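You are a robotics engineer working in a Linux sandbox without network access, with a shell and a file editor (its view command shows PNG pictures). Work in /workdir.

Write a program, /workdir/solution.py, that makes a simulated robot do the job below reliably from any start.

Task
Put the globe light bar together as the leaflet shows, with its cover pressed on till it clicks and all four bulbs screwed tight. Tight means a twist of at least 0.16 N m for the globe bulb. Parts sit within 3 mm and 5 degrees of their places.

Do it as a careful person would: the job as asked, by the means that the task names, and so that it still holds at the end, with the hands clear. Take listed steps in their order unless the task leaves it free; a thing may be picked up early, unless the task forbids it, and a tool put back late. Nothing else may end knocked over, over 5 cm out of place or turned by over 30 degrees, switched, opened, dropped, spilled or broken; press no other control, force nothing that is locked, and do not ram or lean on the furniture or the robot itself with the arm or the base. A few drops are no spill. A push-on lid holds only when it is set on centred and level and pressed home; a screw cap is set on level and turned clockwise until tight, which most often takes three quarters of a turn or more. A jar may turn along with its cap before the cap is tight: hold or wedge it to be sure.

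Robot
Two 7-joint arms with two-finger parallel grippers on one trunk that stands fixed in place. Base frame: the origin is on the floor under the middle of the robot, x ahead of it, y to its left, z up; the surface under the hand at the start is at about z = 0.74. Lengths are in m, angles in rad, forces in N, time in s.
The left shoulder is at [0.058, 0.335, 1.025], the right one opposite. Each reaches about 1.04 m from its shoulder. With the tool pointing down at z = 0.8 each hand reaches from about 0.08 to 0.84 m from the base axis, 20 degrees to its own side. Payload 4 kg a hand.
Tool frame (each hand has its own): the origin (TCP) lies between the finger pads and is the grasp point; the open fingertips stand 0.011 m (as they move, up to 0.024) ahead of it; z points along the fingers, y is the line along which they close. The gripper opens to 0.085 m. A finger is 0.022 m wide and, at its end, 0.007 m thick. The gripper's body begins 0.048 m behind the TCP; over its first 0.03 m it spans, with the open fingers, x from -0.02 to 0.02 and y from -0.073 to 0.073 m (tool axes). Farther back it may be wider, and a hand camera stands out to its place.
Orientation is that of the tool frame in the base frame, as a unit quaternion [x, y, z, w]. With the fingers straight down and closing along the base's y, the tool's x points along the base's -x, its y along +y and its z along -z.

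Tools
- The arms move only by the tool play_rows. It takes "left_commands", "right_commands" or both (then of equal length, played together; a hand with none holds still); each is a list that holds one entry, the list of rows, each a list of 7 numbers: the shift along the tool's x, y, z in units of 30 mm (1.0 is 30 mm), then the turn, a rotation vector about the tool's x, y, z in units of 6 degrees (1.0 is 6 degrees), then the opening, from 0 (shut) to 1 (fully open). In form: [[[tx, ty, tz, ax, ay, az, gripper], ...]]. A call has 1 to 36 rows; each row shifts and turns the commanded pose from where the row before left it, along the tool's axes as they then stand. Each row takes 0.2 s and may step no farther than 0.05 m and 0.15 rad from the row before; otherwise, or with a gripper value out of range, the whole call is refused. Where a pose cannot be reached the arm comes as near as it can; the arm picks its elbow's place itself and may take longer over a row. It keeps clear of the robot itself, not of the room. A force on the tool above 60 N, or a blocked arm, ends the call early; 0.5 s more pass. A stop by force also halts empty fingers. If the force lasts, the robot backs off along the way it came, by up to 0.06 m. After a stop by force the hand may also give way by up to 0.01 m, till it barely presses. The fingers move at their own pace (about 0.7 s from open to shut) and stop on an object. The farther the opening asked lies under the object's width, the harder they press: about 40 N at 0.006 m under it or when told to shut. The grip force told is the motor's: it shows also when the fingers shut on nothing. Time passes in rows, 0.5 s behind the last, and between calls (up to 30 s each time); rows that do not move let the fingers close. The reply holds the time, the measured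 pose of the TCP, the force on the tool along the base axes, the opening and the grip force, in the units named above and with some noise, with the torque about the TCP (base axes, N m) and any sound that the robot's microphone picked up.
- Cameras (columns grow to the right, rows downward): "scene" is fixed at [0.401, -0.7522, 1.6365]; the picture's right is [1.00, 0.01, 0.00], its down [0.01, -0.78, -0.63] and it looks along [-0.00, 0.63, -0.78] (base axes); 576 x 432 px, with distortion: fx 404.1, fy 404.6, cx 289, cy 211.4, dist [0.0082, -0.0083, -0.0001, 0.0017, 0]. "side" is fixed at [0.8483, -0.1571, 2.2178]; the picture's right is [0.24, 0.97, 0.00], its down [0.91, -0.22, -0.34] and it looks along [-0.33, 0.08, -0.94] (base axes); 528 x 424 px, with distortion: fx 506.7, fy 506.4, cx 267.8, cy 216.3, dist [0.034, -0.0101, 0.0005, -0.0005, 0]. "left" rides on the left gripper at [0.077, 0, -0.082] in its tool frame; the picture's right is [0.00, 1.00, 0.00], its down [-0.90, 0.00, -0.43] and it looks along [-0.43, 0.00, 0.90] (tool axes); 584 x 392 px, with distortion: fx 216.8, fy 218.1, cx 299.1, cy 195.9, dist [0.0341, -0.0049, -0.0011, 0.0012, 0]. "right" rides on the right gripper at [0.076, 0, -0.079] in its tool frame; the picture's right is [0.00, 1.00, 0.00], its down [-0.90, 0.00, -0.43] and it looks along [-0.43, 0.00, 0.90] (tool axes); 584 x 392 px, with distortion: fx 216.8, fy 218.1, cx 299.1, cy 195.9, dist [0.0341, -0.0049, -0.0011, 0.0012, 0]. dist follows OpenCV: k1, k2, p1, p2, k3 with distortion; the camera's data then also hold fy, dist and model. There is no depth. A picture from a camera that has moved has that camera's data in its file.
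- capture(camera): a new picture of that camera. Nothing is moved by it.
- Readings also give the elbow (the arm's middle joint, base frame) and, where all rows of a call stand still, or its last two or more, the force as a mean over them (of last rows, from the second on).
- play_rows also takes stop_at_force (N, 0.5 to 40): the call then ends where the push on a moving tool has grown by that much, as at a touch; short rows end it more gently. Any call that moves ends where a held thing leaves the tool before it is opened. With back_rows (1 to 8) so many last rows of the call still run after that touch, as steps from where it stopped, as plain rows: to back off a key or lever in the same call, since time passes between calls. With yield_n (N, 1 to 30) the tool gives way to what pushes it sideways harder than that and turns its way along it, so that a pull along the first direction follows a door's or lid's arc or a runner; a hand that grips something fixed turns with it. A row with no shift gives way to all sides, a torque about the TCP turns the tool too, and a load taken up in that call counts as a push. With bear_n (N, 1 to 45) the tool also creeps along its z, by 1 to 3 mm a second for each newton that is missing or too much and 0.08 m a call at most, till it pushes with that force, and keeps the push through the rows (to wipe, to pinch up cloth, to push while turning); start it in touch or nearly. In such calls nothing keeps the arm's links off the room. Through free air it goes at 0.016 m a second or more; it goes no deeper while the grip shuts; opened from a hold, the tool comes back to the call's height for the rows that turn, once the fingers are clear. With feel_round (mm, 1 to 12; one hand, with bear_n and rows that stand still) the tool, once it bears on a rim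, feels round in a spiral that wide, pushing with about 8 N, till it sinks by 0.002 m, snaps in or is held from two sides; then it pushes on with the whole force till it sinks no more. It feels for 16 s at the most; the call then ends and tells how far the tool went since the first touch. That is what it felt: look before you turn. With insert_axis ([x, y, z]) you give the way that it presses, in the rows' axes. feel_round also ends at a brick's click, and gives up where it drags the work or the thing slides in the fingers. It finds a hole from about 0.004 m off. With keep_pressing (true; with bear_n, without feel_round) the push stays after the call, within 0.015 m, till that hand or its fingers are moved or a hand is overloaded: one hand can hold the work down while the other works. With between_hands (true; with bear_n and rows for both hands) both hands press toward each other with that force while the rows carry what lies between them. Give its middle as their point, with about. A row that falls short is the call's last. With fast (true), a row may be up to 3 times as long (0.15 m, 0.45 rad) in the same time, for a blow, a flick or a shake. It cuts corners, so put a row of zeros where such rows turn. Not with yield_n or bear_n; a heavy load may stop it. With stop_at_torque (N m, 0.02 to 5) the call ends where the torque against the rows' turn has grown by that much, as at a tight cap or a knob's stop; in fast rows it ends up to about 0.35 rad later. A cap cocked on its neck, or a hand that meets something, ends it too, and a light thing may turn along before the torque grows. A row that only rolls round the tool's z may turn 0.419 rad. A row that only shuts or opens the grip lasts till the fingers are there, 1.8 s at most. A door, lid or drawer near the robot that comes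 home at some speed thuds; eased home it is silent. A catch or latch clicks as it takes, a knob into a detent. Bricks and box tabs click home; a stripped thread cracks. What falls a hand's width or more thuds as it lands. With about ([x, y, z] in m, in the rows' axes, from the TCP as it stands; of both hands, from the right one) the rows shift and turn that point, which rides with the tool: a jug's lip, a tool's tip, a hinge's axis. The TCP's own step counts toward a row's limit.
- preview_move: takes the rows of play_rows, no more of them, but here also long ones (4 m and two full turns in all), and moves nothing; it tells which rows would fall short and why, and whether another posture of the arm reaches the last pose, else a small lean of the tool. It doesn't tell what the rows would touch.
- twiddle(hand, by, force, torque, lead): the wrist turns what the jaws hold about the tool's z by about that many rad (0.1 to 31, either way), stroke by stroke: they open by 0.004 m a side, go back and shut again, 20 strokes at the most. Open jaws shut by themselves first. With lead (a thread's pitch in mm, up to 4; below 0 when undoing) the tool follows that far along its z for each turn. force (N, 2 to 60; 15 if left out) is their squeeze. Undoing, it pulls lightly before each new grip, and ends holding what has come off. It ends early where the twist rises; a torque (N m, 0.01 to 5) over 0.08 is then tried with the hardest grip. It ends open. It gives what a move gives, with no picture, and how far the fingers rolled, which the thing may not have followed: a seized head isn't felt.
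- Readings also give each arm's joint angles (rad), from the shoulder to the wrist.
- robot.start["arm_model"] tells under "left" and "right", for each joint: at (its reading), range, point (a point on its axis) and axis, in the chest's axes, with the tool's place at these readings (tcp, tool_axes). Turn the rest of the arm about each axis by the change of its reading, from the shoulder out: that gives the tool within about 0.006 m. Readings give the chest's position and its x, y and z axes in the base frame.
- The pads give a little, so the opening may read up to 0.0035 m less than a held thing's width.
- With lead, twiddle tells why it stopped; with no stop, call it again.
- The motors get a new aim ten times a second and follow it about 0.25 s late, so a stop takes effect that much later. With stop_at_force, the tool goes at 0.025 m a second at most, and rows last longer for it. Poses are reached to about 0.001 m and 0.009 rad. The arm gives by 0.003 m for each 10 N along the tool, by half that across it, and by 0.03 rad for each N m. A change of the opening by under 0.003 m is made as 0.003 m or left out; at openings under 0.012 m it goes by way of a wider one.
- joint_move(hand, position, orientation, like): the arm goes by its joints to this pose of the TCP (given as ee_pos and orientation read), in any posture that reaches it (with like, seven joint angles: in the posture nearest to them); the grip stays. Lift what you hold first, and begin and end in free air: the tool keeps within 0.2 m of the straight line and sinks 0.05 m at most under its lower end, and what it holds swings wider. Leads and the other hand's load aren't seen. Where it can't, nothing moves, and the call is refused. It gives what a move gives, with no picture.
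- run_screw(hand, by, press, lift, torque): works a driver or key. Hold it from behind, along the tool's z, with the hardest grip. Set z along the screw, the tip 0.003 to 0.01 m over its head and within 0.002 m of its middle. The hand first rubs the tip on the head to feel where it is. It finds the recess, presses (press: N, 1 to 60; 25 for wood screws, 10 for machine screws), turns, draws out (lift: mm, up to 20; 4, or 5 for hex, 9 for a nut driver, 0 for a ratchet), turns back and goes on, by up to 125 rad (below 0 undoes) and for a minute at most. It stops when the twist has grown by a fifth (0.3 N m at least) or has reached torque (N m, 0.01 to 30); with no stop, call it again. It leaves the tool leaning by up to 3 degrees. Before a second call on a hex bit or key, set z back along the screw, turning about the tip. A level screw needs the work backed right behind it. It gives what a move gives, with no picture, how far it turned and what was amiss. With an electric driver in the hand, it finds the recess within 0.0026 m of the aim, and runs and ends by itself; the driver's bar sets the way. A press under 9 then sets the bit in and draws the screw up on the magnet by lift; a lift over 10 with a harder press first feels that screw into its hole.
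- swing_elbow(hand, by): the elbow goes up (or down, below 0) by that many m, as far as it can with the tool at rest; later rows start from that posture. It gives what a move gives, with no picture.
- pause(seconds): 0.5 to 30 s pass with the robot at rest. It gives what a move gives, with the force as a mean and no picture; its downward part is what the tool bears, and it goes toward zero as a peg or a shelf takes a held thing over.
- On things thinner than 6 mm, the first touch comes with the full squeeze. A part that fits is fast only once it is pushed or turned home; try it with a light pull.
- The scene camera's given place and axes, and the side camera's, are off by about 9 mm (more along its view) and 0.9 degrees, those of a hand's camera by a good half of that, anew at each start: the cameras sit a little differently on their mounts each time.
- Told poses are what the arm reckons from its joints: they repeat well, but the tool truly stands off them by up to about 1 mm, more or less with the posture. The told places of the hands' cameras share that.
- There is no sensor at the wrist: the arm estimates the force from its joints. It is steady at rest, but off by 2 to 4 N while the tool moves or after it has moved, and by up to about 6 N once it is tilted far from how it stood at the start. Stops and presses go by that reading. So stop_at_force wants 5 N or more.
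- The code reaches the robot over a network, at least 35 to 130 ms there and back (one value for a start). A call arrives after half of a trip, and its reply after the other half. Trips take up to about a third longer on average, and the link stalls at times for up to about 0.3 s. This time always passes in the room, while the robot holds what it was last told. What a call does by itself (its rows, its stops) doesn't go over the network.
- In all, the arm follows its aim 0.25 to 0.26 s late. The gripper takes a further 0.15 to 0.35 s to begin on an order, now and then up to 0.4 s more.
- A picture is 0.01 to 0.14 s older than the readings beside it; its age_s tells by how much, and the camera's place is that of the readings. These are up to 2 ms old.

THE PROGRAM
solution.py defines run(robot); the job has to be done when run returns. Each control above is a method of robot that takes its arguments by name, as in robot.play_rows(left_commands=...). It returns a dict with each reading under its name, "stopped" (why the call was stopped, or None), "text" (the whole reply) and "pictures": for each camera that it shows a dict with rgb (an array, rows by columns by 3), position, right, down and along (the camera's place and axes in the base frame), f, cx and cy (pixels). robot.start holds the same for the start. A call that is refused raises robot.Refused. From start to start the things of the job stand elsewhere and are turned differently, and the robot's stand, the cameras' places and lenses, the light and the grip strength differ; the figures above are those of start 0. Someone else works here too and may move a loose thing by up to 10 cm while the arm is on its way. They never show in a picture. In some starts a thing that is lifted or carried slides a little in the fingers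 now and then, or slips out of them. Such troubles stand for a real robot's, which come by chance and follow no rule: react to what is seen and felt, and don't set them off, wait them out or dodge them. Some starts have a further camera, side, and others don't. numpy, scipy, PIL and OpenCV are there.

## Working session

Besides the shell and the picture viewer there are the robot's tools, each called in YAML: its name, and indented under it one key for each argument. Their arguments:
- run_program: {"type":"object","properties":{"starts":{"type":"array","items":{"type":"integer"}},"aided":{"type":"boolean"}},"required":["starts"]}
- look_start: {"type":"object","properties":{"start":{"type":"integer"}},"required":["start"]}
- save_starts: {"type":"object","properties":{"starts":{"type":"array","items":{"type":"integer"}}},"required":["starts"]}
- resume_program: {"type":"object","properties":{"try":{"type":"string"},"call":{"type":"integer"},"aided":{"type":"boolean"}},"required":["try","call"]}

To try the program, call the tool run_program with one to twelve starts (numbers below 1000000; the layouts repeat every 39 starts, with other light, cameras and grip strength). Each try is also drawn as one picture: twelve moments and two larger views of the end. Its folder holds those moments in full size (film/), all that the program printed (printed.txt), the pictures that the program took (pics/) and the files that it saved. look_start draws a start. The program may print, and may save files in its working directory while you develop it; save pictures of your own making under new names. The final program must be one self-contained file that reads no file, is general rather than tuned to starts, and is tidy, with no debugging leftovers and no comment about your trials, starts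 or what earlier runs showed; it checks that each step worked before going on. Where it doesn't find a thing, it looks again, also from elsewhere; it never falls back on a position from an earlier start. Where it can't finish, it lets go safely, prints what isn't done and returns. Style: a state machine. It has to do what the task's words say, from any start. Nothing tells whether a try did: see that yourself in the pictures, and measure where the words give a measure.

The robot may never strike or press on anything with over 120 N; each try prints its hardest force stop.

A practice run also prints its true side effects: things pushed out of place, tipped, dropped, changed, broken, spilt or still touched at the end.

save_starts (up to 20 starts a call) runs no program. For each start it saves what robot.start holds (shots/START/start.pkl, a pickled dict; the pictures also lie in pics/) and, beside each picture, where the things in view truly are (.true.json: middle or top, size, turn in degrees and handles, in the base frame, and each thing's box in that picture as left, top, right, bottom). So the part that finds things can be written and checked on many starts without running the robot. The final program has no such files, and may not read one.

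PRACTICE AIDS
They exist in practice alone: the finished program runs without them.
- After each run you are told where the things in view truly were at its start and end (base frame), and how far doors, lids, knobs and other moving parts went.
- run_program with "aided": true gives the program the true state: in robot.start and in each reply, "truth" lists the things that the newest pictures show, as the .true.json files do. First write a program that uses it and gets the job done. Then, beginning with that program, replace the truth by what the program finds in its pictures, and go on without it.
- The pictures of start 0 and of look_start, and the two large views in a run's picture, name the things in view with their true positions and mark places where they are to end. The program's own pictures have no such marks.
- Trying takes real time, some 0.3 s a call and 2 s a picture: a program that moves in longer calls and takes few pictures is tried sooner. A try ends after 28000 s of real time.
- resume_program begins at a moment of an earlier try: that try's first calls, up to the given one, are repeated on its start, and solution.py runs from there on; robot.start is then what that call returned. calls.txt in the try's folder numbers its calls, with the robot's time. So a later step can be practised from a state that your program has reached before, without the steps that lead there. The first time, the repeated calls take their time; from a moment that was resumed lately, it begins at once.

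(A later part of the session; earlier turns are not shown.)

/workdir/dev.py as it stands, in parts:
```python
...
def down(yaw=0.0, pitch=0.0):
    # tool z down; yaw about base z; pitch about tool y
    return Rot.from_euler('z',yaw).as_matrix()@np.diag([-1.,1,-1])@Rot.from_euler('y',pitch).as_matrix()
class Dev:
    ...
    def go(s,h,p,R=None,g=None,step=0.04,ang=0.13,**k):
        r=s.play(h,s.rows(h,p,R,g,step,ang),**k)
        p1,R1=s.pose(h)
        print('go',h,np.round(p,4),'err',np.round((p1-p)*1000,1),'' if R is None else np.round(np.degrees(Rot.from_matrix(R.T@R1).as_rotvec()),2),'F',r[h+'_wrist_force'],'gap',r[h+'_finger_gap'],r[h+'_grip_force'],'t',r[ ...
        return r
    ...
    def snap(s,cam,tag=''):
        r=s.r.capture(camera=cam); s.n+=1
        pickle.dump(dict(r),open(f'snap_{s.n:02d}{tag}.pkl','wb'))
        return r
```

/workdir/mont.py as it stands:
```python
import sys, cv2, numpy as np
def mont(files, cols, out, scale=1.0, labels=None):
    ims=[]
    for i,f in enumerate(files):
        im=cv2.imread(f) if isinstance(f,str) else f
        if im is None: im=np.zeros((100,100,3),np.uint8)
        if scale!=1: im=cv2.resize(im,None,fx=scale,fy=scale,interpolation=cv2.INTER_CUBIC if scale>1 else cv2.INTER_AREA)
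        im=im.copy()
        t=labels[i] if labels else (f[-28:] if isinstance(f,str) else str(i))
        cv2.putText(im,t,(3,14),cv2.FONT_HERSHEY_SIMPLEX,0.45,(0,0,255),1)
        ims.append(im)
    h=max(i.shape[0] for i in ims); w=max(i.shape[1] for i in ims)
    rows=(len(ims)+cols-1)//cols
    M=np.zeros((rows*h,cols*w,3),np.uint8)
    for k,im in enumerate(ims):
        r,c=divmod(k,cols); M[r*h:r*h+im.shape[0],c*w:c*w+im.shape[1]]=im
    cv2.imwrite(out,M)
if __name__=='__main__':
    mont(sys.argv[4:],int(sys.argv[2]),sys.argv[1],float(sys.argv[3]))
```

View /workdir/v/a.png

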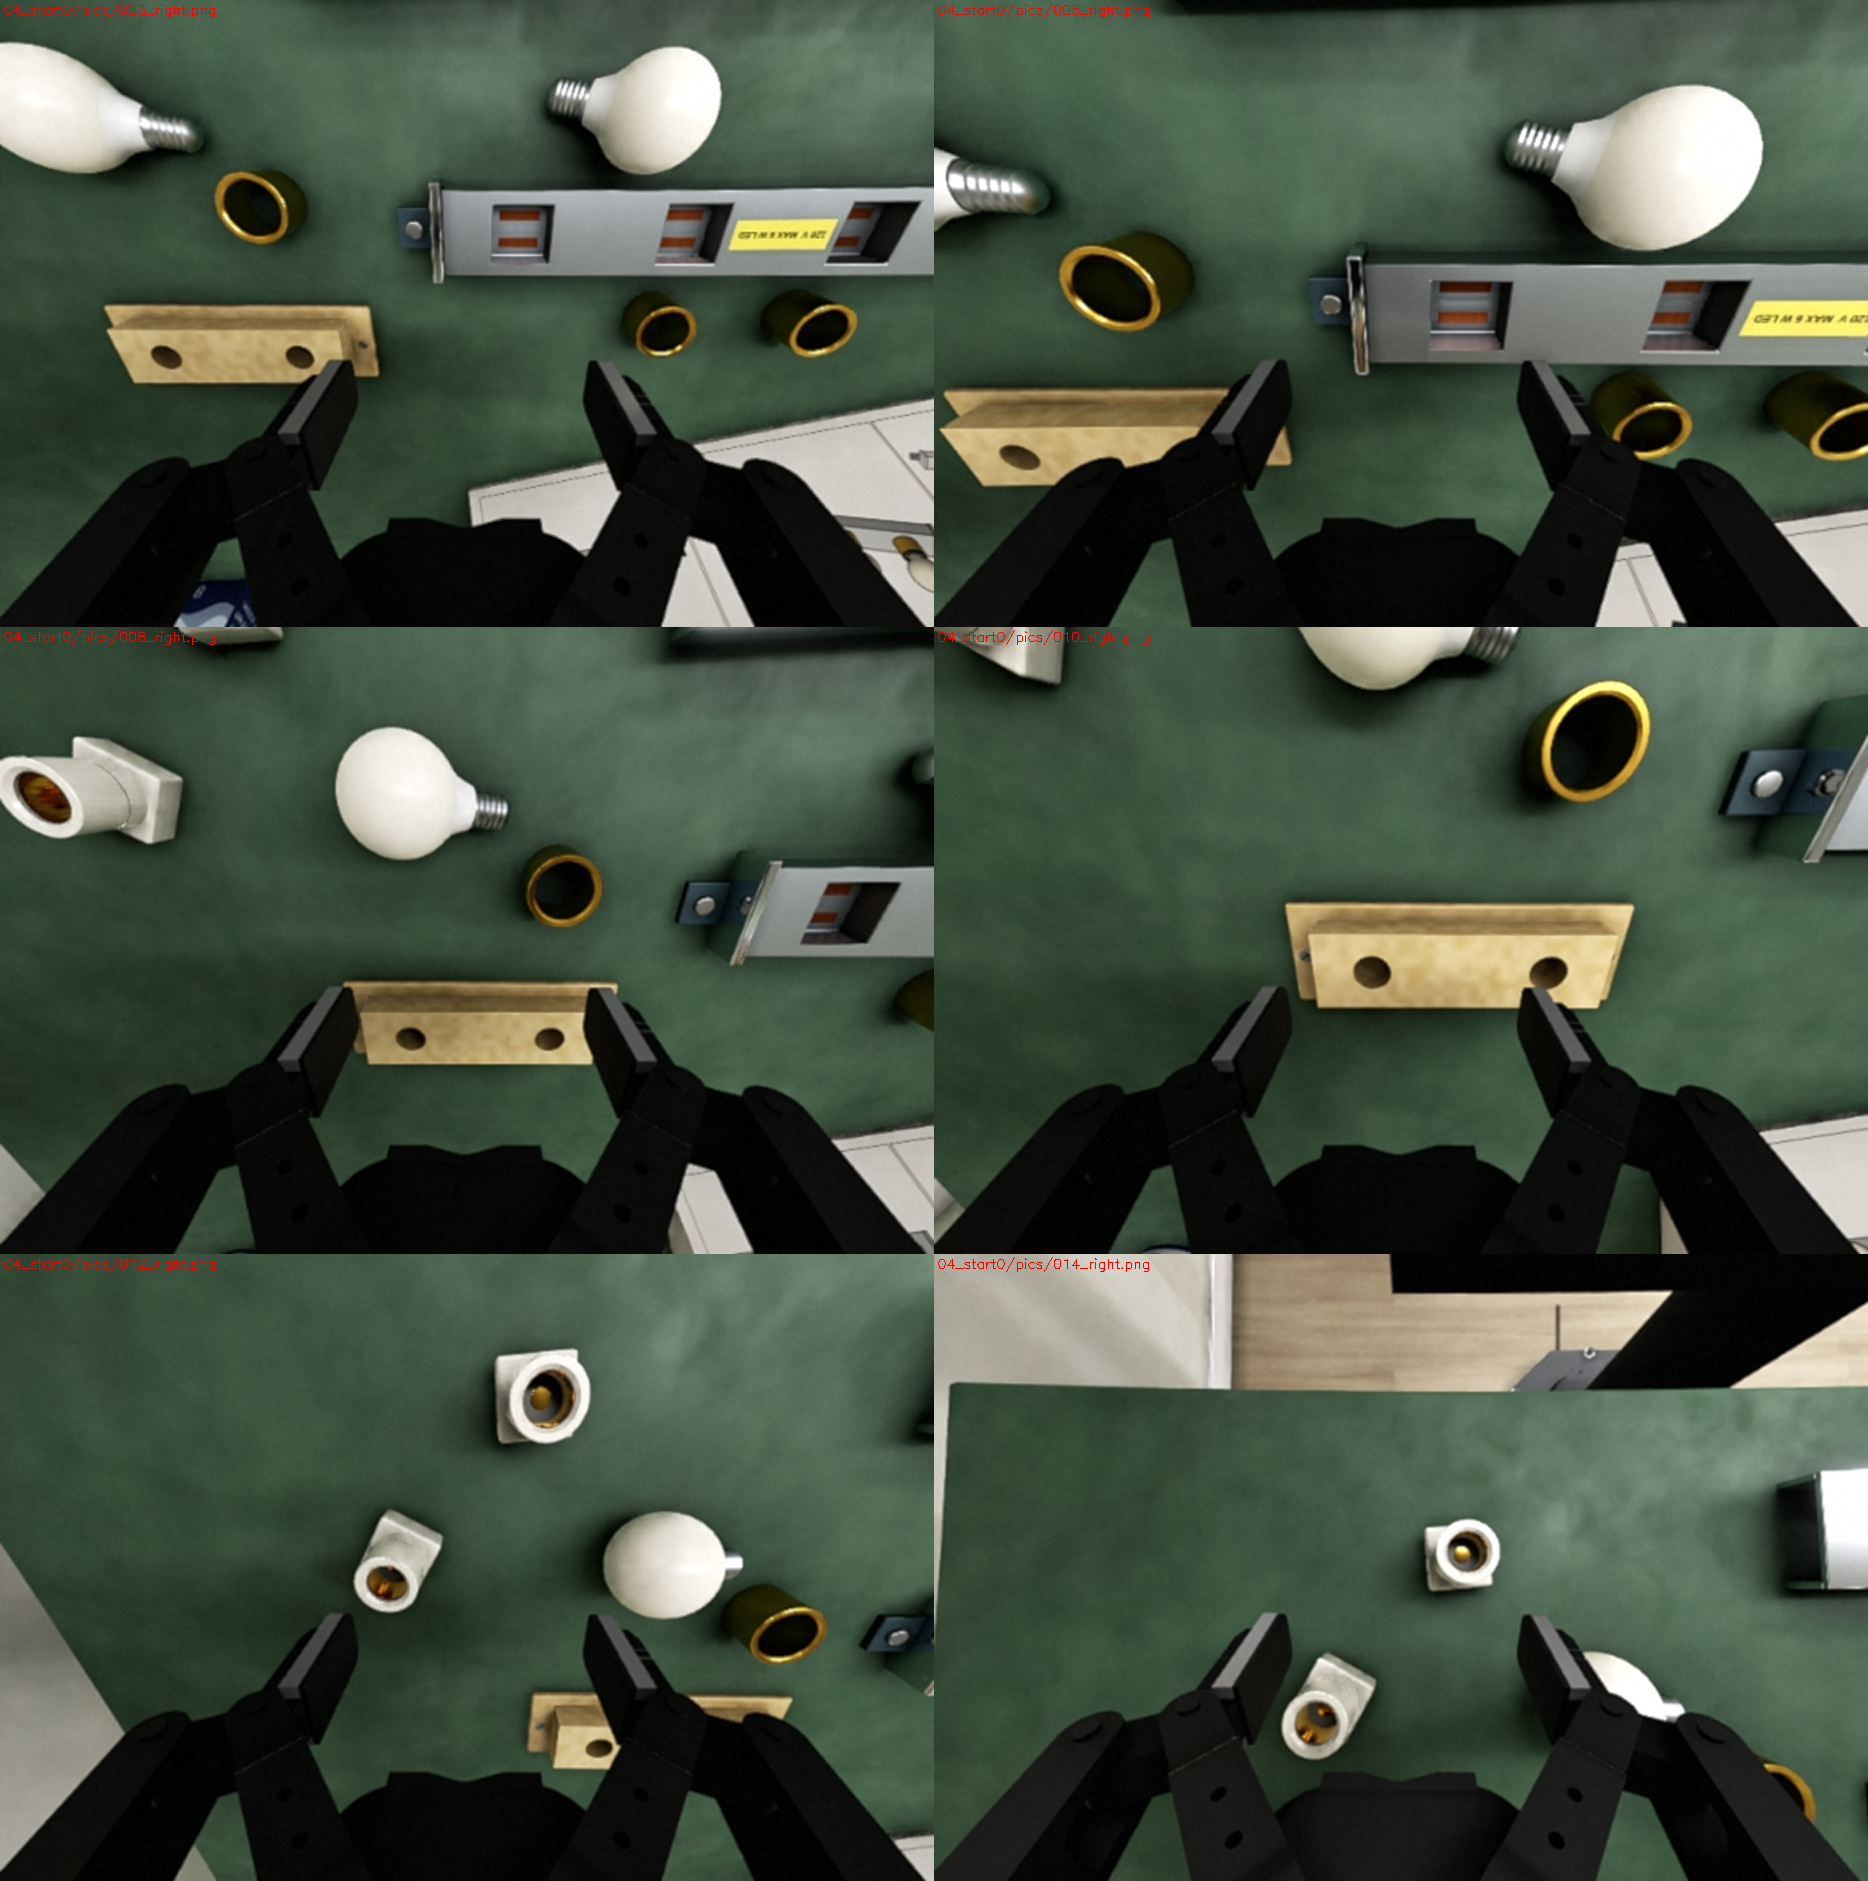

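```bash
cd /workdir; python3 - <<'E'
import cv2,numpy as np
from mont import mont
a=cv2.imread('runs/004_start0/pics/018_right.png');b=cv2.imread('runs/004_start0/pics/023_right.png')[::-1,::-1]
mont([a,b],2,'v/a.png',1.6)
E
```

```text
(no output)
```

View /workdir/v/a.png

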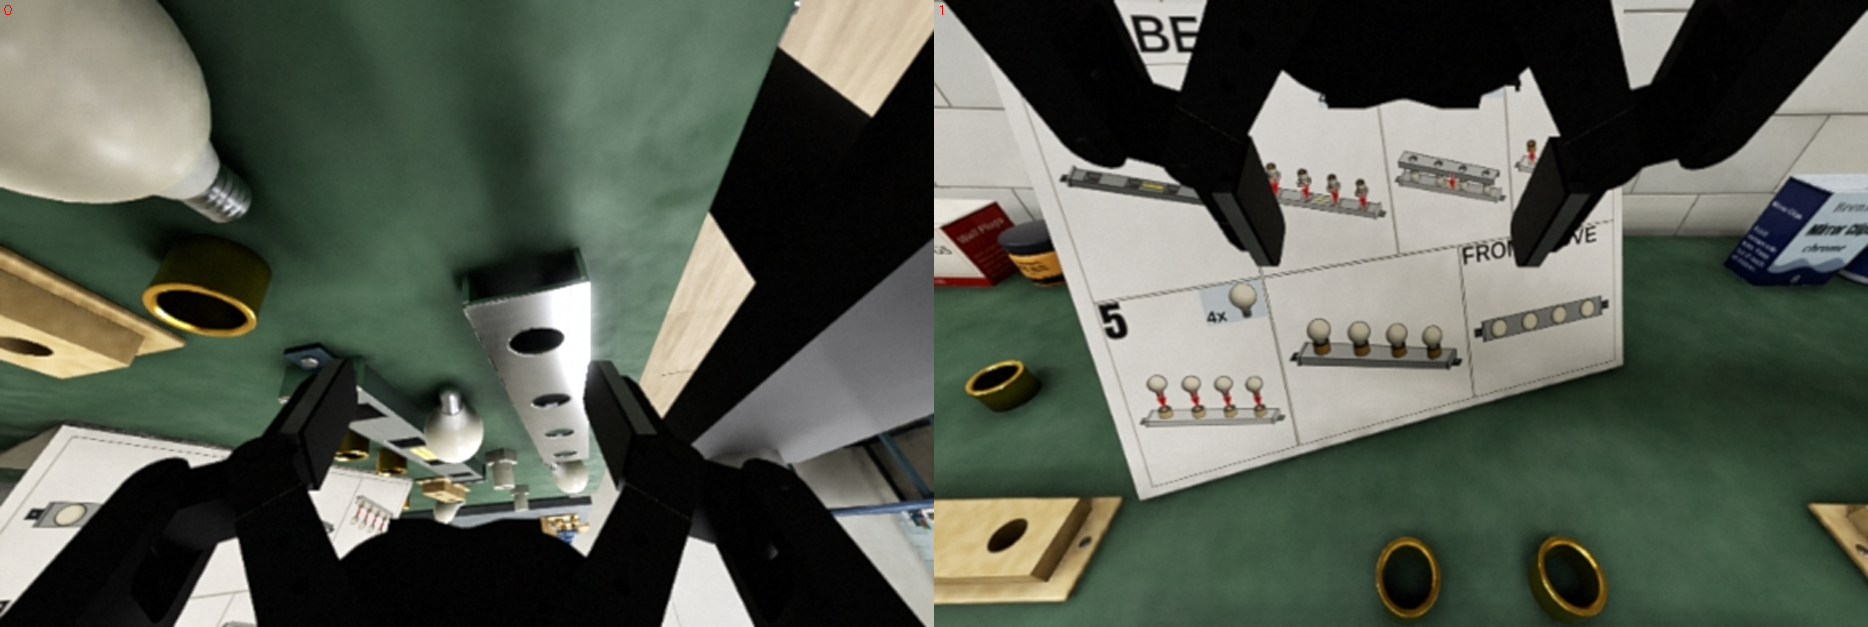

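```bash
cd /workdir; cat > cam.py <<'E'
import numpy as np, cv2, json
from scipy.spatial.transform import Rotation as Rot
class View:
    def __init__(s,p,corr=None):
        s.rgb=p['rgb']; s.K=np.array([[p['f'],0,p['cx']],[0,p.get('fy',p['f']),p['cy']],[0,0,1.]]); s.dist=np.array(p.get('dist',[0]*5),float)
        R=np.column_stack([p['right'],p['down'],p['along']]); u,_,vt=np.linalg.svd(R); s.R0=u@vt; s.p0=np.array(p['position'],float)
        s.set(np.zeros(6) if corr is None else corr)
    def set(s,c):
        s.R=s.R0@Rot.from_rotvec(c[3:6]).as_matrix(); s.p=s.p0+s.R0@c[:3]; return s
    def project(s,P):
        q=(np.asarray(P,float)-s.p)@s.R; z=np.maximum(q[...,2],1e-3); x=q[...,0]/z; y=q[...,1]/z
        k1,k2,p1,p2,k3=s.dist; r2=np.minimum(x*x+y*y,4.5); g=1+r2*(k1+r2*(k2+r2*k3))
        return np.stack([s.K[0,0]*(x*g+2*p1*x*y+p2*(r2+2*x*x))+s.K[0,2], s.K[1,1]*(y*g+p1*(r2+2*y*y)+2*p2*x*y)+s.K[1,2]],-1)
    def rays(s,uv):
        uv=np.asarray(uv,float); n=cv2.undistortPointsIter(uv.reshape(-1,1,2),s.K,s.dist,None,None,(3,20,1e-9)).reshape(-1,2)
        d=np.column_stack([n,np.ones(len(n))])@s.R.T; return (d/np.linalg.norm(d,axis=1,keepdims=True)).reshape(uv.shape[:-1]+(3,))
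    def at(s,uv,z):
        d=s.rays(uv); return s.p+d*((z-s.p[2])/d[...,2:3])
    def ortho(s,c,z,w,h,res,yaw=0):
        # picture: right = +u (yaw), up = +v
        u=(np.arange(int(w/res))-w/res/2+.5)*res; v=-(np.arange(int(h/res))-h/res/2+.5)*res
        U,V=np.meshgrid(u,v); P=np.stack([c[0]+U*np.cos(yaw)-V*np.sin(yaw),c[1]+U*np.sin(yaw)+V*np.cos(yaw),np.full_like(U,z)],-1)
        m=s.project(P).astype(np.float32); return cv2.remap(s.rgb,m[...,0],m[...,1],cv2.INTER_CUBIC)
def load(f):
    p=json.load(open(f[:-4]+'.json')); p['rgb']=cv2.imread(f)[...,::-1].copy(); return p
E
cat > solution.py <<'E'
import sys; sys.path.insert(0,'/workdir')
from dev import *
def run(robot):
    d=Dev(robot)
    d.go('left',[0.45,0.40,1.05],down(0))
    for z in (0.83,0.90):
        for yaw in (0,-1.57,-3.14,-1.57,0,1.2,0):
            d.go('right',[0.49,-0.10,z],down(yaw))
            if yaw!=0 or z==0.83: d.snap('right')
    for yaw in (0,-1.57,-3.0,-1.57):
        d.go('right',[0.43,-0.42,0.825],down(yaw)); d.snap('right')
    for yaw in (0,-1.57,-3.0,-1.57):
        d.go('right',[0.53,-0.32,0.82],down(yaw)); d.snap('right')
    for p,yaw,pt in (([0.42,-0.12,0.82],0,0),([0.42,-0.2,0.82],0,0),([0.42,-0.0,0.82],0,0),([0.57,0.0,0.81],0,0),([0.57,-0.12,0.80],0,0),([0.45,-0.14,0.82],0,-0.7),([0.33,-0.42,0.815],0,-0.7),([0.30,-0.35,0.81],0,-0.9),([0.42,-0.36,0.82],0,-0.8),([0.5,-0.35,0.82],0,0.3)):
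        d.go('right',p,down(yaw,pt)); d.snap('right')
E
```

```text
(no output)
```

run_program:
  starts: [0]

```text
start 0: the program ran to its end; ended at 85 s after 62 calls; force stops 0; side effects: none; picture: runs/005_start0/film.png
truly, at the start (base frame, m): porcelain lampholder middle [0.443, 0.448, 0.762], turned 153.0 degrees; brass sleeve middle [0.545, 0.042, 0.753], turned 93.0 degrees; porcelain lampholder middle [0.425, 0.122, 0.762], turned 24.0 degrees; brass sleeve middle [0.685, 0.386, 0.753], turned -73.0 degrees; porcelain lampholder middle [0.363, -0.423, 0.762], turned -175.0 degrees; brass sleeve middle [0.547, -0.051, 0.753], turned 144.0 degrees; porcelain lampholder middle [0.435, -0.487, 0.762], turned 61.0 degrees; brass sleeve middle [0.474, -0.285, 0.753], turned 102.0 degrees; chrome cover middle [0.345, -0.065, 0.75], turned -88.0 degrees; globe bulb middle [0.346, 0.185, 0.76], turned -49.0 degrees; globe bulb middle [0.613, 0.504, 0.76], turned 168.0 degrees; globe bulb middle [0.428, -0.097, 0.76], turned -103.0 degrees; globe bulb middle [0.435, -0.348, 0.76], turned 81.0 degrees; light bar leaflet middle [0.747, 0.055, 0.873], turned -73.0 degrees
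truly, at the end (base frame, m): porcelain lampholder middle [0.443, 0.448, 0.762], turned 153.0 degrees; brass sleeve middle [0.545, 0.042, 0.753], turned 93.0 degrees; porcelain lampholder middle [0.425, 0.122, 0.762], turned 24.0 degrees; brass sleeve middle [0.685, 0.386, 0.753], turned -73.0 degrees; porcelain lampholder middle [0.363, -0.423, 0.762], turned -175.0 degrees; brass sleeve middle [0.547, -0.051, 0.753], turned 144.0 degrees; porcelain lampholder middle [0.435, -0.487, 0.762], turned 61.0 degrees; brass sleeve middle [0.474, -0.285, 0.753], turned 102.0 degrees; chrome cover middle [0.345, -0.065, 0.75], turned -88.0 degrees; globe bulb middle [0.346, 0.185, 0.76], turned -49.0 degrees; globe bulb middle [0.613, 0.504, 0.76], turned 168.0 degrees; globe bulb middle [0.428, -0.097, 0.76], turned -103.0 degrees; globe bulb middle [0.435, -0.348, 0.76], turned 81.0 degrees; mirror clip carton middle [0.88, -0.448, 0.8], turned -88.0 degrees; metal polish pot cap middle [0.883, -0.559, 0.792], turned -82.0 degrees; metal polish pot middle [0.883, -0.559, 0.768], turned -82.0 degrees
 [1.1, 0.1, -1.0] gap 0.0853 0.1 t 29.2
go right [ 0.49 -0.1   0.9 ] err [ 0.  -0.6 -0.6] [ 0.16  0.   -0.04] F [-1.5, -1.1, -0.3] gap 0.0853 0.0 t 32.4
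go right [ 0.49 -0.1   0.9 ] err [-0.3 -0.5  0. ] [ 0.11 -0.23 -0.23] F [0.3, -0.3, 0.0] gap 0.0853 0.0 t 35.7
go right [ 0.49 -0.1   0.9 ] err [ 0.2 -0.1 -0.5] [-0.03 -0.16  0.26] F [1.4, -1.0, -1.5] gap 0.0853 0.0 t 38.2
go right [ 0.49 -0.1   0.9 ] err [ 0.2  0.3 -0.2] [ 0.11 -0.11  0.  ] F [0.4, -1.6, -0.6] gap 0.0853 0.0 t 40.8
go right [ 0.43  -0.42   0.825] err [0.7 0.4 0.5] [ 0.11 -0.11 -0.23] F [-1.2, -3.1, 1.3] gap 0.0853 0.1 t 44.0
go right [ 0.43  -0.42   0.825] err [-1.1 -1.4  0.7] [0.41 0.08 0.21] F [0.5, -0.7, 0.0] gap 0.0853 0.0 t 47.9
go right [ 0.43  -0.42   0.825] err [ 0.7 -0.2 -0.2] [ 0.1   0.24 -0.03] F [0.3, -2.0, 0.8] gap 0.0853 0.0 t 50.8
go right [ 0.43  -0.42   0.825] err [-0.5  0.6 -0.3] [-0.24  0.08 -0.12] F [0.7, -0.7, -0.2] gap 0.0853 0.0 t 53.6
go right [ 0.53 -0.32  0.82] err [ 0.2  0.1 -1.2] [0.   0.34 0.23] F [0.4, -0.1, -1.6] gap 0.0853 0.0 t 56.8
go right [ 0.53 -0.32  0.82] err [-0.6  0.6 -0.2] [-0.08 -0.4   0.13] F [-1.1, -1.4, -1.3] gap 0.0853 0.0 t 60.1
go right [ 0.53 -0.32  0.82] err [ 0.9 -0.3  0. ] [ 0.46  0.03 -0.03] F [0.6, 0.0, 0.5] gap 0.0853 0.1 t 62.9
go right [ 0.53 -0.32  0.82] err [-0.1 -0.1  0. ] [ 0.   0.  -0.6] F [0.3, -2.0, -0.4] gap 0.0853 0.1 t 65.7
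go right [ 0.42 -0.12  0.82] err [ 0.9  0.7 -0.5] [ 0.46 -0.11  0.11] F [-0.1, -2.6, -0.4] gap 0.0853 0.1 t 68.8
go right [ 0.42 -0.2   0.82] err [ 0.3  0.1 -0.8] [-0.23 -0.11  0.23] F [0.1, -0.5, 0.4] gap 0.0853 0.0 t 70.0
go right [ 0.42 -0.    0.82] err [ 0.  -1.   0.3] [ 0.    0.11 -0.23] F [-1.5, -1.7, -0.2] gap 0.0853 0.0 t 72.4
go right [0.57 0.   0.81] err [-1.2  0.4  0.8] [ 0.   -0.11  0.34] F [0.3, -1.2, 0.7] gap 0.0853 0.1 t 74.6
go right [ 0.57 -0.12  0.8 ] err [ 0.5 -0.3 -0.5] [-0.11  0.23 -0.34] F [1.0, -0.6, -0.1] gap 0.0853 0.0 t 76.0
go right [ 0.45 -0.14  0.82] err [ 0.1  0.2 -0.3] [ 0.25 -0.13  0.03] F [-0.7, 0.1, 0.4] gap 0.0853 0.0 t 78.5
go right [ 0.33  -0.42   0.815] err [104.1 243.4   4. ] [0.4  0.12 0.1 ] F [-0.8, -0.3, 0.4] gap 0.0853 0.1 t 80.4
go right [ 0.3  -0.35  0.81] err [134.2 173.4   9.1] [ 0.41 11.58  0.06] F [-0.8, -0.3, 0.4] gap 0.0853 0.0 t 81.2
go right [ 0.42 -0.36  0.82] err [ 14.5 181.7  -0.7] [0.41 5.85 0.08] F [-1.9, -1.4, 0.7] gap 0.0853 0.1 t 82.4
go right [ 0.5  -0.35  0.82] err [0.8 0.6 0.2] [-0.21 -0.05 -0.15] F [0.0, -2.1, -0.5] gap 0.0853 0.0 t 85.1
```

```bash
cd /workdir; cat > ba0.py <<'E'
from cam import *
import glob, pickle
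from scipy.optimize import least_squares
fs=sorted(glob.glob('runs/005_start0/pics/*right.png'))[1:]+sorted(glob.glob('runs/004_start0/pics/*right.png'))[1:7]
V=[View(load(f)) for f in fs]
# gripper mask: always dark
G=np.median([v.rgb.max(2) for v in V],0); S=np.percentile([v.rgb[...,1].astype(int)-v.rgb[...,0] for v in V],80,axis=0)
mask=(cv2.erode((S>12).astype(np.uint8),np.ones((15,15)))>0)
# match on table-plane orthos with phase correlation of patches
def tex(v,c):
    o=v.ortho(c,0.74,0.04,0.04,0.0005).astype(np.float32)
    uv=v.project(np.array([[c[0]+a,c[1]+b,.74] for a in(-.02,0,.02) for b in(-.02,0,.02)]))
    if (uv<2).any() or (uv>[581,389]).any(): return None
    if not mask[uv[:,1].astype(int),uv[:,0].astype(int)].all(): return None
    return o
sift=cv2.SIFT_create(contrastThreshold=0.02)
F=[]
for v in V:
    g=cv2.cvtColor(cv2.resize(v.rgb,None,fx=2,fy=2,interpolation=cv2.INTER_CUBIC),cv2.COLOR_RGB2GRAY)
    k,d=sift.detectAndCompute(g,cv2.resize(mask.astype(np.uint8),None,fx=2,fy=2)); F.append((np.array([(np.array(a.pt)+.5)/2-.5-.125 for a in k]),d))
M=[]
bf=cv2.BFMatcher()
for i in range(len(V)):
  for j in range(i):
    if np.linalg.norm(V[i].p-V[j].p)>0.22 or np.linalg.norm(V[i].p-V[j].p)<0.02: continue
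    for a,b in bf.knnMatch(F[i][1],F[j][1],k=2):
        if a.distance<.7*b.distance:
            p=F[i][0][a.queryIdx];q=F[j][0][a.trainIdx]
            if np.linalg.norm(V[i].at(p,.755)-V[j].at(q,.755))<0.04: M.append((i,j,*p,*q))
M=np.array(M);print(len(M))
I=M[:,0].astype(int);J=M[:,1].astype(int)
def res(c,full=False):
    A=np.zeros((len(M),3));B=A.copy();a=A.copy();b=A.copy()
    for k,v in enumerate(V):
        v.set(c)
        if (I==k).any(): A[I==k]=v.p;a[I==k]=v.rays(M[I==k,2:4])
        if (J==k).any(): B[J==k]=v.p;b[J==k]=v.rays(M[J==k,4:6])
    n=np.cross(a,b);n/=np.linalg.norm(n,axis=1,keepdims=True)
    return ((A-B)*n).sum(1)*1000
c=np.zeros(6)
for fsx in(3,1,.3,.15):
    r=least_squares(res,c,loss='cauchy',f_scale=fsx,x_scale=.001);c=r.x;print(np.round(c*1000,2),np.median(abs(r.fun)))
np.save('c0.npy',c)
E
python3 ba0.py; python3 - <<'E'
from cam import *
import glob
from mont import mont
c=np.load('c0.npy')
fs=sorted(glob.glob('runs/005_start0/pics/*right.png'))[1:]
V=[View(load(f),c) for f in fs]
ims=[v.ortho([0.488,-0.08],0.762,0.26,0.08,0.0003,np.pi/2)[...,::-1] for v in V[:11]]
mont(ims,2,'v/a.png')
for v in V: print(np.round(v.p,3),end=' ')
E
```

```text
3432
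[  2.36   3.37 -15.07 -13.4    5.04  -4.61] 0.6262710521067819
[  2.42   3.54 -15.16 -12.59   4.99  -4.26] 0.6226082274650013
[  2.42   3.65 -15.43 -12.19   5.08  -4.27] 0.620764277208627
[  2.42   3.62 -15.51 -12.21   5.05  -4.2 ] 0.6239251225300938
[ 0.412 -0.095  0.924] [ 0.494 -0.02   0.924] [ 0.568 -0.101  0.925] [ 0.493 -0.019  0.923] [ 0.413 -0.096  0.925] [ 0.459 -0.172  0.923] [ 0.411 -0.095  0.924] [ 0.494 -0.019  0.994] [ 0.569 -0.102  0.994] [ 0.493 -0.02   0.994] [ 0.459 -0.171  0.993] [ 0.352 -0.416  0.92 ] [ 0.433 -0.341  0.92 ] [ 0.509 -0.41   0.919] [ 0.432 -0.339  0.919] [ 0.453 -0.315  0.913] [ 0.533 -0.238  0.913] [ 0.61  -0.31   0.914] [ 0.532 -0.24   0.914] [ 0.342 -0.114  0.913] [ 0.342 -0.196  0.913] [0.342 0.003 0.915] [0.49  0.005 0.905] [ 0.493 -0.117  0.894] [ 0.33  -0.135  0.84 ] [ 0.314 -0.172  0.84 ] [ 0.314 -0.172  0.84 ] [ 0.314 -0.173  0.841] [ 0.453 -0.346  0.933] 
```

View /workdir/v/a.png

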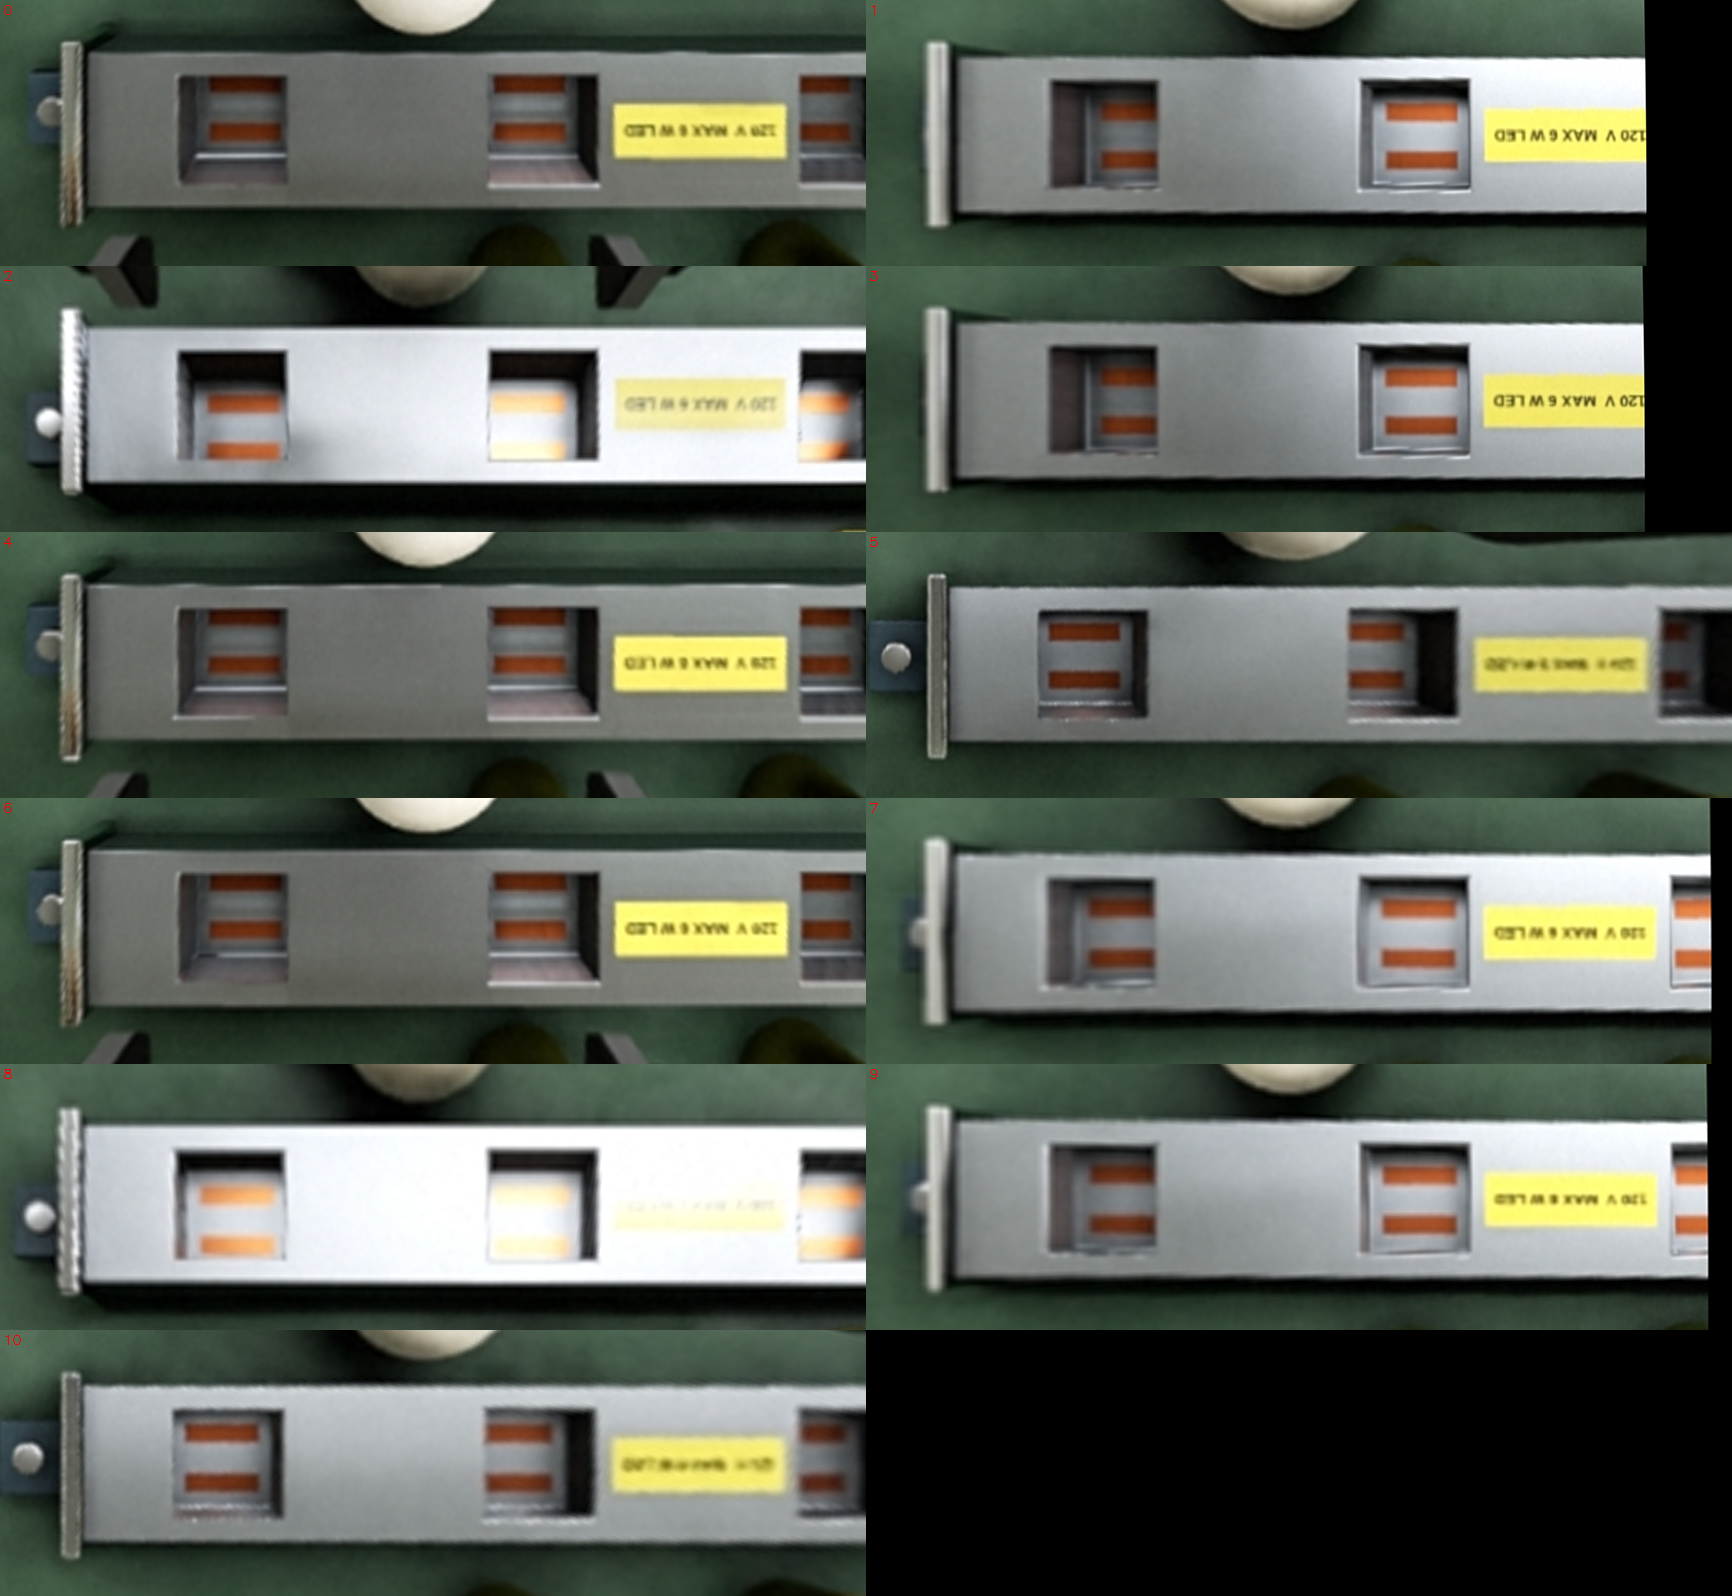

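```bash
cd /workdir; cat > edge.py <<'E'
from cam import *
from scipy.optimize import least_squares
def sample(img,uv):
    sh=uv.shape[:-1]; m=uv.reshape(-1,sh[-1],2).astype(np.float32)
    return cv2.remap(img,m[...,0],m[...,1],cv2.INTER_CUBIC,borderMode=cv2.BORDER_REPLICATE).reshape(sh+img.shape[2:])
def find(view,P,T,W,reach):
    """W: per-point colour weights (N,3): response = d/dn (W.rgb), wanted positive; zeros -> magnitude"""
    uv=view.project(P); t=view.project(P+1e-4*T)-uv; t/=np.linalg.norm(t,axis=1,keepdims=True)+1e-12
    n=np.stack([t[:,1],-t[:,0]],1)
    s=np.arange(-reach-1,reach+1.01,.25)
    img=view.rgb.astype(np.float32)
    pr=sum(sample(img,uv[:,None]+s[None,:,None]*n[:,None]+k*t[:,None]) for k in(-1,0,1))/3
    g=pr[:,6:]-pr[:,:-6]; s=s[3:-3]
    r=np.where((W==0).all(1)[:,None],np.linalg.norm(g,axis=2)/1.7,(g*W[:,None]).sum(2))
    k=np.argmax(r*(1-.3*(s/reach)**2),1); ok=(k>0)&(k<len(s)-1); k=np.clip(k,1,len(s)-2); i=np.arange(len(k))
    a,b,c=r[i,k-1],r[i,k],r[i,k+1]; o=s[k]+.25*np.clip((a-c)/(2*(a-2*b+c)-1e-9),-1,1)
    ok&=(uv[:,0]>4)&(uv[:,1]>4)&(uv[:,0]<img.shape[1]-5)&(uv[:,1]<img.shape[0]-5)&(b>12)
    return uv+o[:,None]*n,n,ok,b
def circle(c,r,z,n=36):
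    a=np.arange(n)*2*np.pi/n; e=np.stack([np.cos(a),np.sin(a),0*a],1)
    return np.array([c[0],c[1],z])+r*e, np.stack([np.sin(a),-np.cos(a),0*a],1)   # image normal points outward
def rect(c,yaw,u0,hu,hv,z,v0=0,n=6,nv=None):
    nv=n if nv is None else nv
    a=np.array([np.cos(yaw),np.sin(yaw),0]);b=np.array([-np.sin(yaw),np.cos(yaw),0]);o=np.array([c[0],c[1],z])+u0*a+v0*b
    s=((np.arange(n)+.5)/n*2-1)[:,None]*.85; s2=((np.arange(nv)+.5)/max(nv,1)*2-1)[:,None]*.85
    P=np.vstack([o+hv*b+s*hu*a,o-hv*b+s*hu*a,o+hu*a+s2*hv*b,o-hu*a+s2*hv*b]);T=np.vstack([np.tile(a,(n,1)),np.tile(-a,(n,1)),np.tile(-b,(nv,1)),np.tile(b,(nv,1))])
    return P,T
E
cat > meas.py <<'E'
from edge import *
import glob
from mont import mont
fs=sorted(glob.glob('runs/005_start0/pics/*right.png'))[1:]+sorted(glob.glob('runs/004_start0/pics/*right.png'))[1:7]
V=[View(load(f)) for f in fs]; V=[v for i,v in enumerate(V) if i not in (25,26,27)]
par=dict(c0=.0024,c1=.0036,c2=-.005,c3=-.012,c4=.005,c5=-.004,
 x=.4875,y=-.018,yaw=np.pi/2,top=.756,pitch=.093,ph=.0165,lu=.026,lv=.008,wv=.0235,
 h1x=.363,h1y=-.423,h2x=.435,h2y=-.487,hro=.0135,hri=.0085,s1x=.474,s1y=-.285,s2x=.547,s2y=-.051,s3x=.545,s3y=.042,sro=.018,sri=.0145,
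 rx=.552,ry=-.315,ryaw=np.pi/2,rz=.758,rp=.04,rr=.008,ru=.07,rv=.018,kx=.345,ky=-.065,kyaw=np.radians(92),kr=.0145,kv=.028,ku=.186,kp=.093)
import sys
N=list(par); 
L=np.array([1,1,1.])/3
def model(x):
    p=dict(zip(N,x));out=[]
    def add(name,PT,w): out.append((name,PT[0],PT[1],np.tile(w,(len(PT[0]),1))))
    c=(p['x'],p['y'])
    for k in(-1.5,-.5,.5,1.5): add('pocket',rect(c,p['yaw'],k*p['pitch'],p['ph'],p['ph'],p['top']),[0,0,0])
    add('label',rect(c,p['yaw'],0,p['lu'],p['lv'],p['top'],n=10,nv=4),[-.5,-.5,1])
    add('long',rect(c,p['yaw'],0,.2,p['wv'],p['top'],n=30,nv=0),-L)
    for h in('h1','h2'):
        add('hro',circle((p[h+'x'],p[h+'y']),p['hro'],.784),-L);add('hri',circle((p[h+'x'],p[h+'y']),p['hri'],.784),[0,0,1])
    for h in('s1','s2','s3'):
        add('sro',circle((p[h+'x'],p[h+'y']),p['sro'],.766),[-1,0,0]);add('sri',circle((p[h+'x'],p[h+'y']),p['sri'],.766),[1,0,0])
    for k in(-1,1): add('rhole',circle((p['rx']+k*p['rp']*np.cos(p['ryaw']),p['ry']+k*p['rp']*np.sin(p['ryaw'])),p['rr'],p['rz'],24),L)
    for k in(-1.5,-.5,.5,1.5): add('khole',circle((p['kx']+k*p['kp']*np.cos(p['kyaw']),p['ky']+k*p['kp']*np.sin(p['kyaw'])),p['kr'],.761,24),L)
    add('kedge',rect((p['kx'],p['ky']),p['kyaw'],0,p['ku'],p['kv'],.761,n=30),-L)
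    return sum([[o[0]]*len(o[1]) for o in out],[]),*[np.vstack([o[i] for o in out]) for i in(1,2,3)]
if __name__=='__main__':
  x=np.array(list(par.values()))
  for v in V: v.set(x[:6])
  o=V[15].ortho([.55,-.32],.758,.2,.1,.00025,np.pi/2); cv2.imwrite('v/a.png',o[...,::-1])
  for reach in(8,6,4,3,2,2,1.5):
    names,P,T,W=model(x);names=np.array(names);obs=[]
    for v in V:
        v.set(x[:6]); q,n,ok,b=find(v,P,T,W,reach); ok&=(q[:,1]<220)&(np.linalg.norm(P-v.p,axis=1)<.3)&((P-v.p)@v.R[:,2]>.05); obs.append((q[ok],n[ok],ok))
    def res(x):
        P=model(x)[1]
        return np.concatenate([((v.set(x[:6]).project(P[ok])-q)*n).sum(1) for v,(q,n,ok) in zip(V,obs)])
    r=least_squares(res,x,loss='cauchy',f_scale=reach/5,x_scale=.001,max_nfev=12);x=r.x
  print({k:round(v*1000,2) for k,v in zip(N,x.tolist())})
  nm=np.concatenate([names[o[2]] for o in obs]);vi=np.concatenate([[i]*o[2].sum() for i,o in enumerate(obs)])
  for k in set(nm): print(k,(nm==k).sum(),np.round(np.median(abs(r.fun[nm==k])),2),end='; ')
  print([round(float(np.median(abs(r.fun[vi==i]))),2) for i in range(len(V))])
  np.save('c0.npy',x[:6])
E
time python3 meas.py
```

```text
{'c0': 2.79, 'c1': 3.76, 'c2': -16.66, 'c3': -14.67, 'c4': 3.71, 'c5': -4.95, 'x': 488.56, 'y': -19.96, 'yaw': 1570.3, 'top': 759.99, 'pitch': 95.9, 'ph': 23.57, 'lu': 34.93, 'lv': 8.03, 'wv': 23.58, 'h1x': 363.22, 'h1y': -421.46, 'h2x': 434.95, 'h2y': -484.99, 'hro': 13.51, 'hri': 8.8, 's1x': 474.84, 's1y': -284.02, 's2x': 547.25, 's2y': -48.96, 's3x': 545.79, 's3y': 43.26, 'sro': 17.78, 'sri': 14.08, 'rx': 554.21, 'ry': -311.72, 'ryaw': 1535.87, 'rz': 756.12, 'rp': 33.74, 'rr': 13.22, 'ru': -1879543696.17, 'rv': -1697790340.77, 'kx': 345.4, 'ky': -63.38, 'kyaw': 1597.14, 'kr': 14.56, 'kv': 27.88, 'ku': 186.14, 'kp': 95.05}
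pocket 698 0.21; khole 472 0.24; sri 1089 0.4; long 679 0.2; kedge 613 0.29; sro 1073 0.33; label 200 0.31; rhole 72 0.48; hro 294 0.31; hri 334 0.52; [0.19, 0.22, 0.43, 0.26, 0.18, 0.44, 0.23, 0.26, 0.46, 0.21, 0.2, 0.24, 0.47, 0.52, 0.38, 0.3, 0.57, 1.04, 0.48, 0.27, 0.17, 0.25, 0.25, 0.24, 0.46, 0.44, 0.25, 0.2, 0.41, 0.41, 0.39, 0.36]
real	0m7.839s
user	0m13.037s
sys	0m0.080s
```

View /workdir/v/a.png

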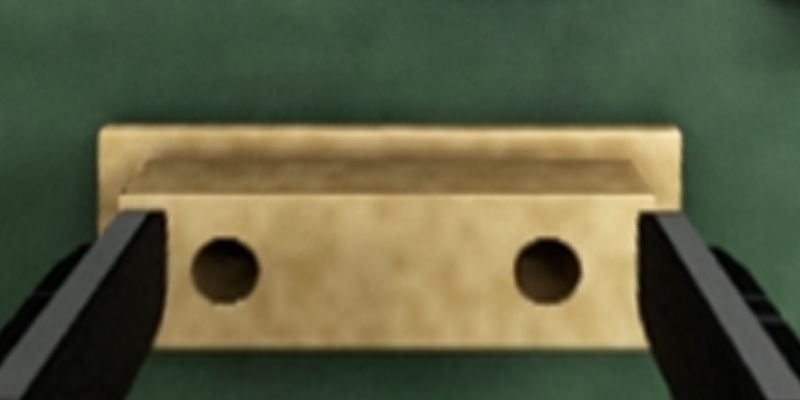

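```bash
cd /workdir; sed -i 's/c0=.0024,c1=.0036,c2=-.005,c3=-.012,c4=.005,c5=-.004/c0=.0028,c1=.0037,c2=-.0166,c3=-.0146,c4=.0037,c5=-.005/; s/x=.4875,y=-.018,yaw=np.pi\/2,top=.756,pitch=.093/x=.4885,y=.001,yaw=np.pi\/2,top=.760,pitch=.095/; s/rx=.552,ry=-.315,ryaw=np.pi\/2,rz=.758/rx=.565,ry=-.3235,ryaw=np.pi\/2,rz=.762/; s/kp=.093/kp=.095/;s/h1y=-.423/h1y=-.4215/;s/h2y=-.487/h2y=-.485/;s/s2y=-.051/s2y=-.049/;s/ky=-.065/ky=-.0635/; s/ru=.07,rv=.018/ru=.066,rv=.019/' meas.py
python3 - <<'E'
import re
s=open('/workdir/meas.py').read()
s=s.replace("    for k in(-1.5,-.5,.5,1.5): add('khole'","    add('redge',rect((p['rx'],p['ry']),p['ryaw'],0,p['ru'],p['rv'],p['rz'],n=14),-L)\n    for k in(-1.5,-.5,.5,1.5):\n      for j in(-1,1): add('cu',rect(c,p['yaw'],k*p['pitch'],p['cu'],p['cv'],p['floor'],v0=j*p['co'],n=5,nv=1),[-.5,0,.5])\n    for k in(-1.5,-.5,.5,1.5): add('khole'").replace("lu=.026","cu=.012,cv=.003,co=.008,floor=.744,lu=.026").replace("(8,6,4,3,2,2,1.5)","(6,5,4,3,2,2,1.5)")
open('/workdir/meas.py','w').write(s)
E
python3 meas.py; python3 - <<'E'
from meas import *
c=np.load('c0.npy')
for v in V: v.set(c)
from mont import mont
def side(v,c,w,h,res):
    # vertical plane through c facing the camera
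    d=np.array(c)-v.p; d[2]=0; d/=np.linalg.norm(d); e=np.array([d[1],-d[0],0])
    U,Z=np.meshgrid((np.arange(int(w/res))-w/res/2+.5)*res,-(np.arange(int(h/res))-h/res/2+.5)*res)
    m=v.project(np.array(c)+U[...,None]*e+Z[...,None]*np.array([0,0,1.])).astype(np.float32)
    return cv2.remap(v.rgb,m[...,0],m[...,1],cv2.INTER_CUBIC)
ims=[V[11].ortho([.3632,-.4215],z,.08,.08,.0002,np.radians(5))[...,::-1] for z in(.784,.754)]
ims+=[V[i].ortho([.4285,-.0955],.765,.1,.1,.00025,np.radians(-103))[...,::-1] for i in(0,5)]
ims+=[side(V[i],p,.08,.08,.0002)[...,::-1] for i,p in((24,[.425,.1235,.76]),(24,[.3632,-.4215,.76]),(28,[.435,-.485,.76]),(24,[.4285,-.0955,.76]))]
mont(ims,4,'v/a.png')
E
```

```text
{'c0': 2.72, 'c1': 3.77, 'c2': -16.67, 'c3': -14.55, 'c4': 3.94, 'c5': -4.8, 'x': 488.52, 'y': 1.62, 'yaw': 1570.49, 'top': 760.06, 'pitch': 95.11, 'ph': 16.75, 'cu': 11.84, 'cv': 2.85, 'co': 8.0, 'floor': 745.0, 'lu': 26.07, 'lv': 8.02, 'wv': 23.57, 'h1x': 363.2, 'h1y': -421.49, 'h2x': 434.98, 'h2y': -485.13, 'hro': 13.53, 'hri': 8.79, 's1x': 474.82, 's1y': -284.02, 's2x': 547.24, 's2y': -48.96, 's3x': 545.79, 's3y': 43.27, 'sro': 17.78, 'sri': 14.08, 'rx': 568.34, 'ry': -323.52, 'ryaw': 1569.0, 'rz': 762.59, 'rp': 41.95, 'rr': 8.9, 'ru': 69.86, 'rv': 20.04, 'kx': 345.38, 'ky': -63.39, 'kyaw': 1597.13, 'kr': 14.56, 'kv': 27.88, 'ku': 186.14, 'kp': 95.06}
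hro 294 0.29; label 368 0.3; redge 326 0.29; sro 1071 0.33; rhole 274 0.19; cu 760 0.21; kedge 613 0.29; pocket 992 0.32; sri 1089 0.41; khole 472 0.25; hri 334 0.59; long 628 0.2; [0.2, 0.24, 0.33, 0.26, 0.21, 0.43, 0.29, 0.24, 0.5, 0.21, 0.21, 0.26, 0.24, 0.52, 0.29, 0.27, 0.52, 0.29, 0.3, 0.27, 0.19, 0.26, 0.23, 0.28, 0.41, 0.38, 0.28, 0.22, 0.51, 0.28, 0.39, 0.38]
```

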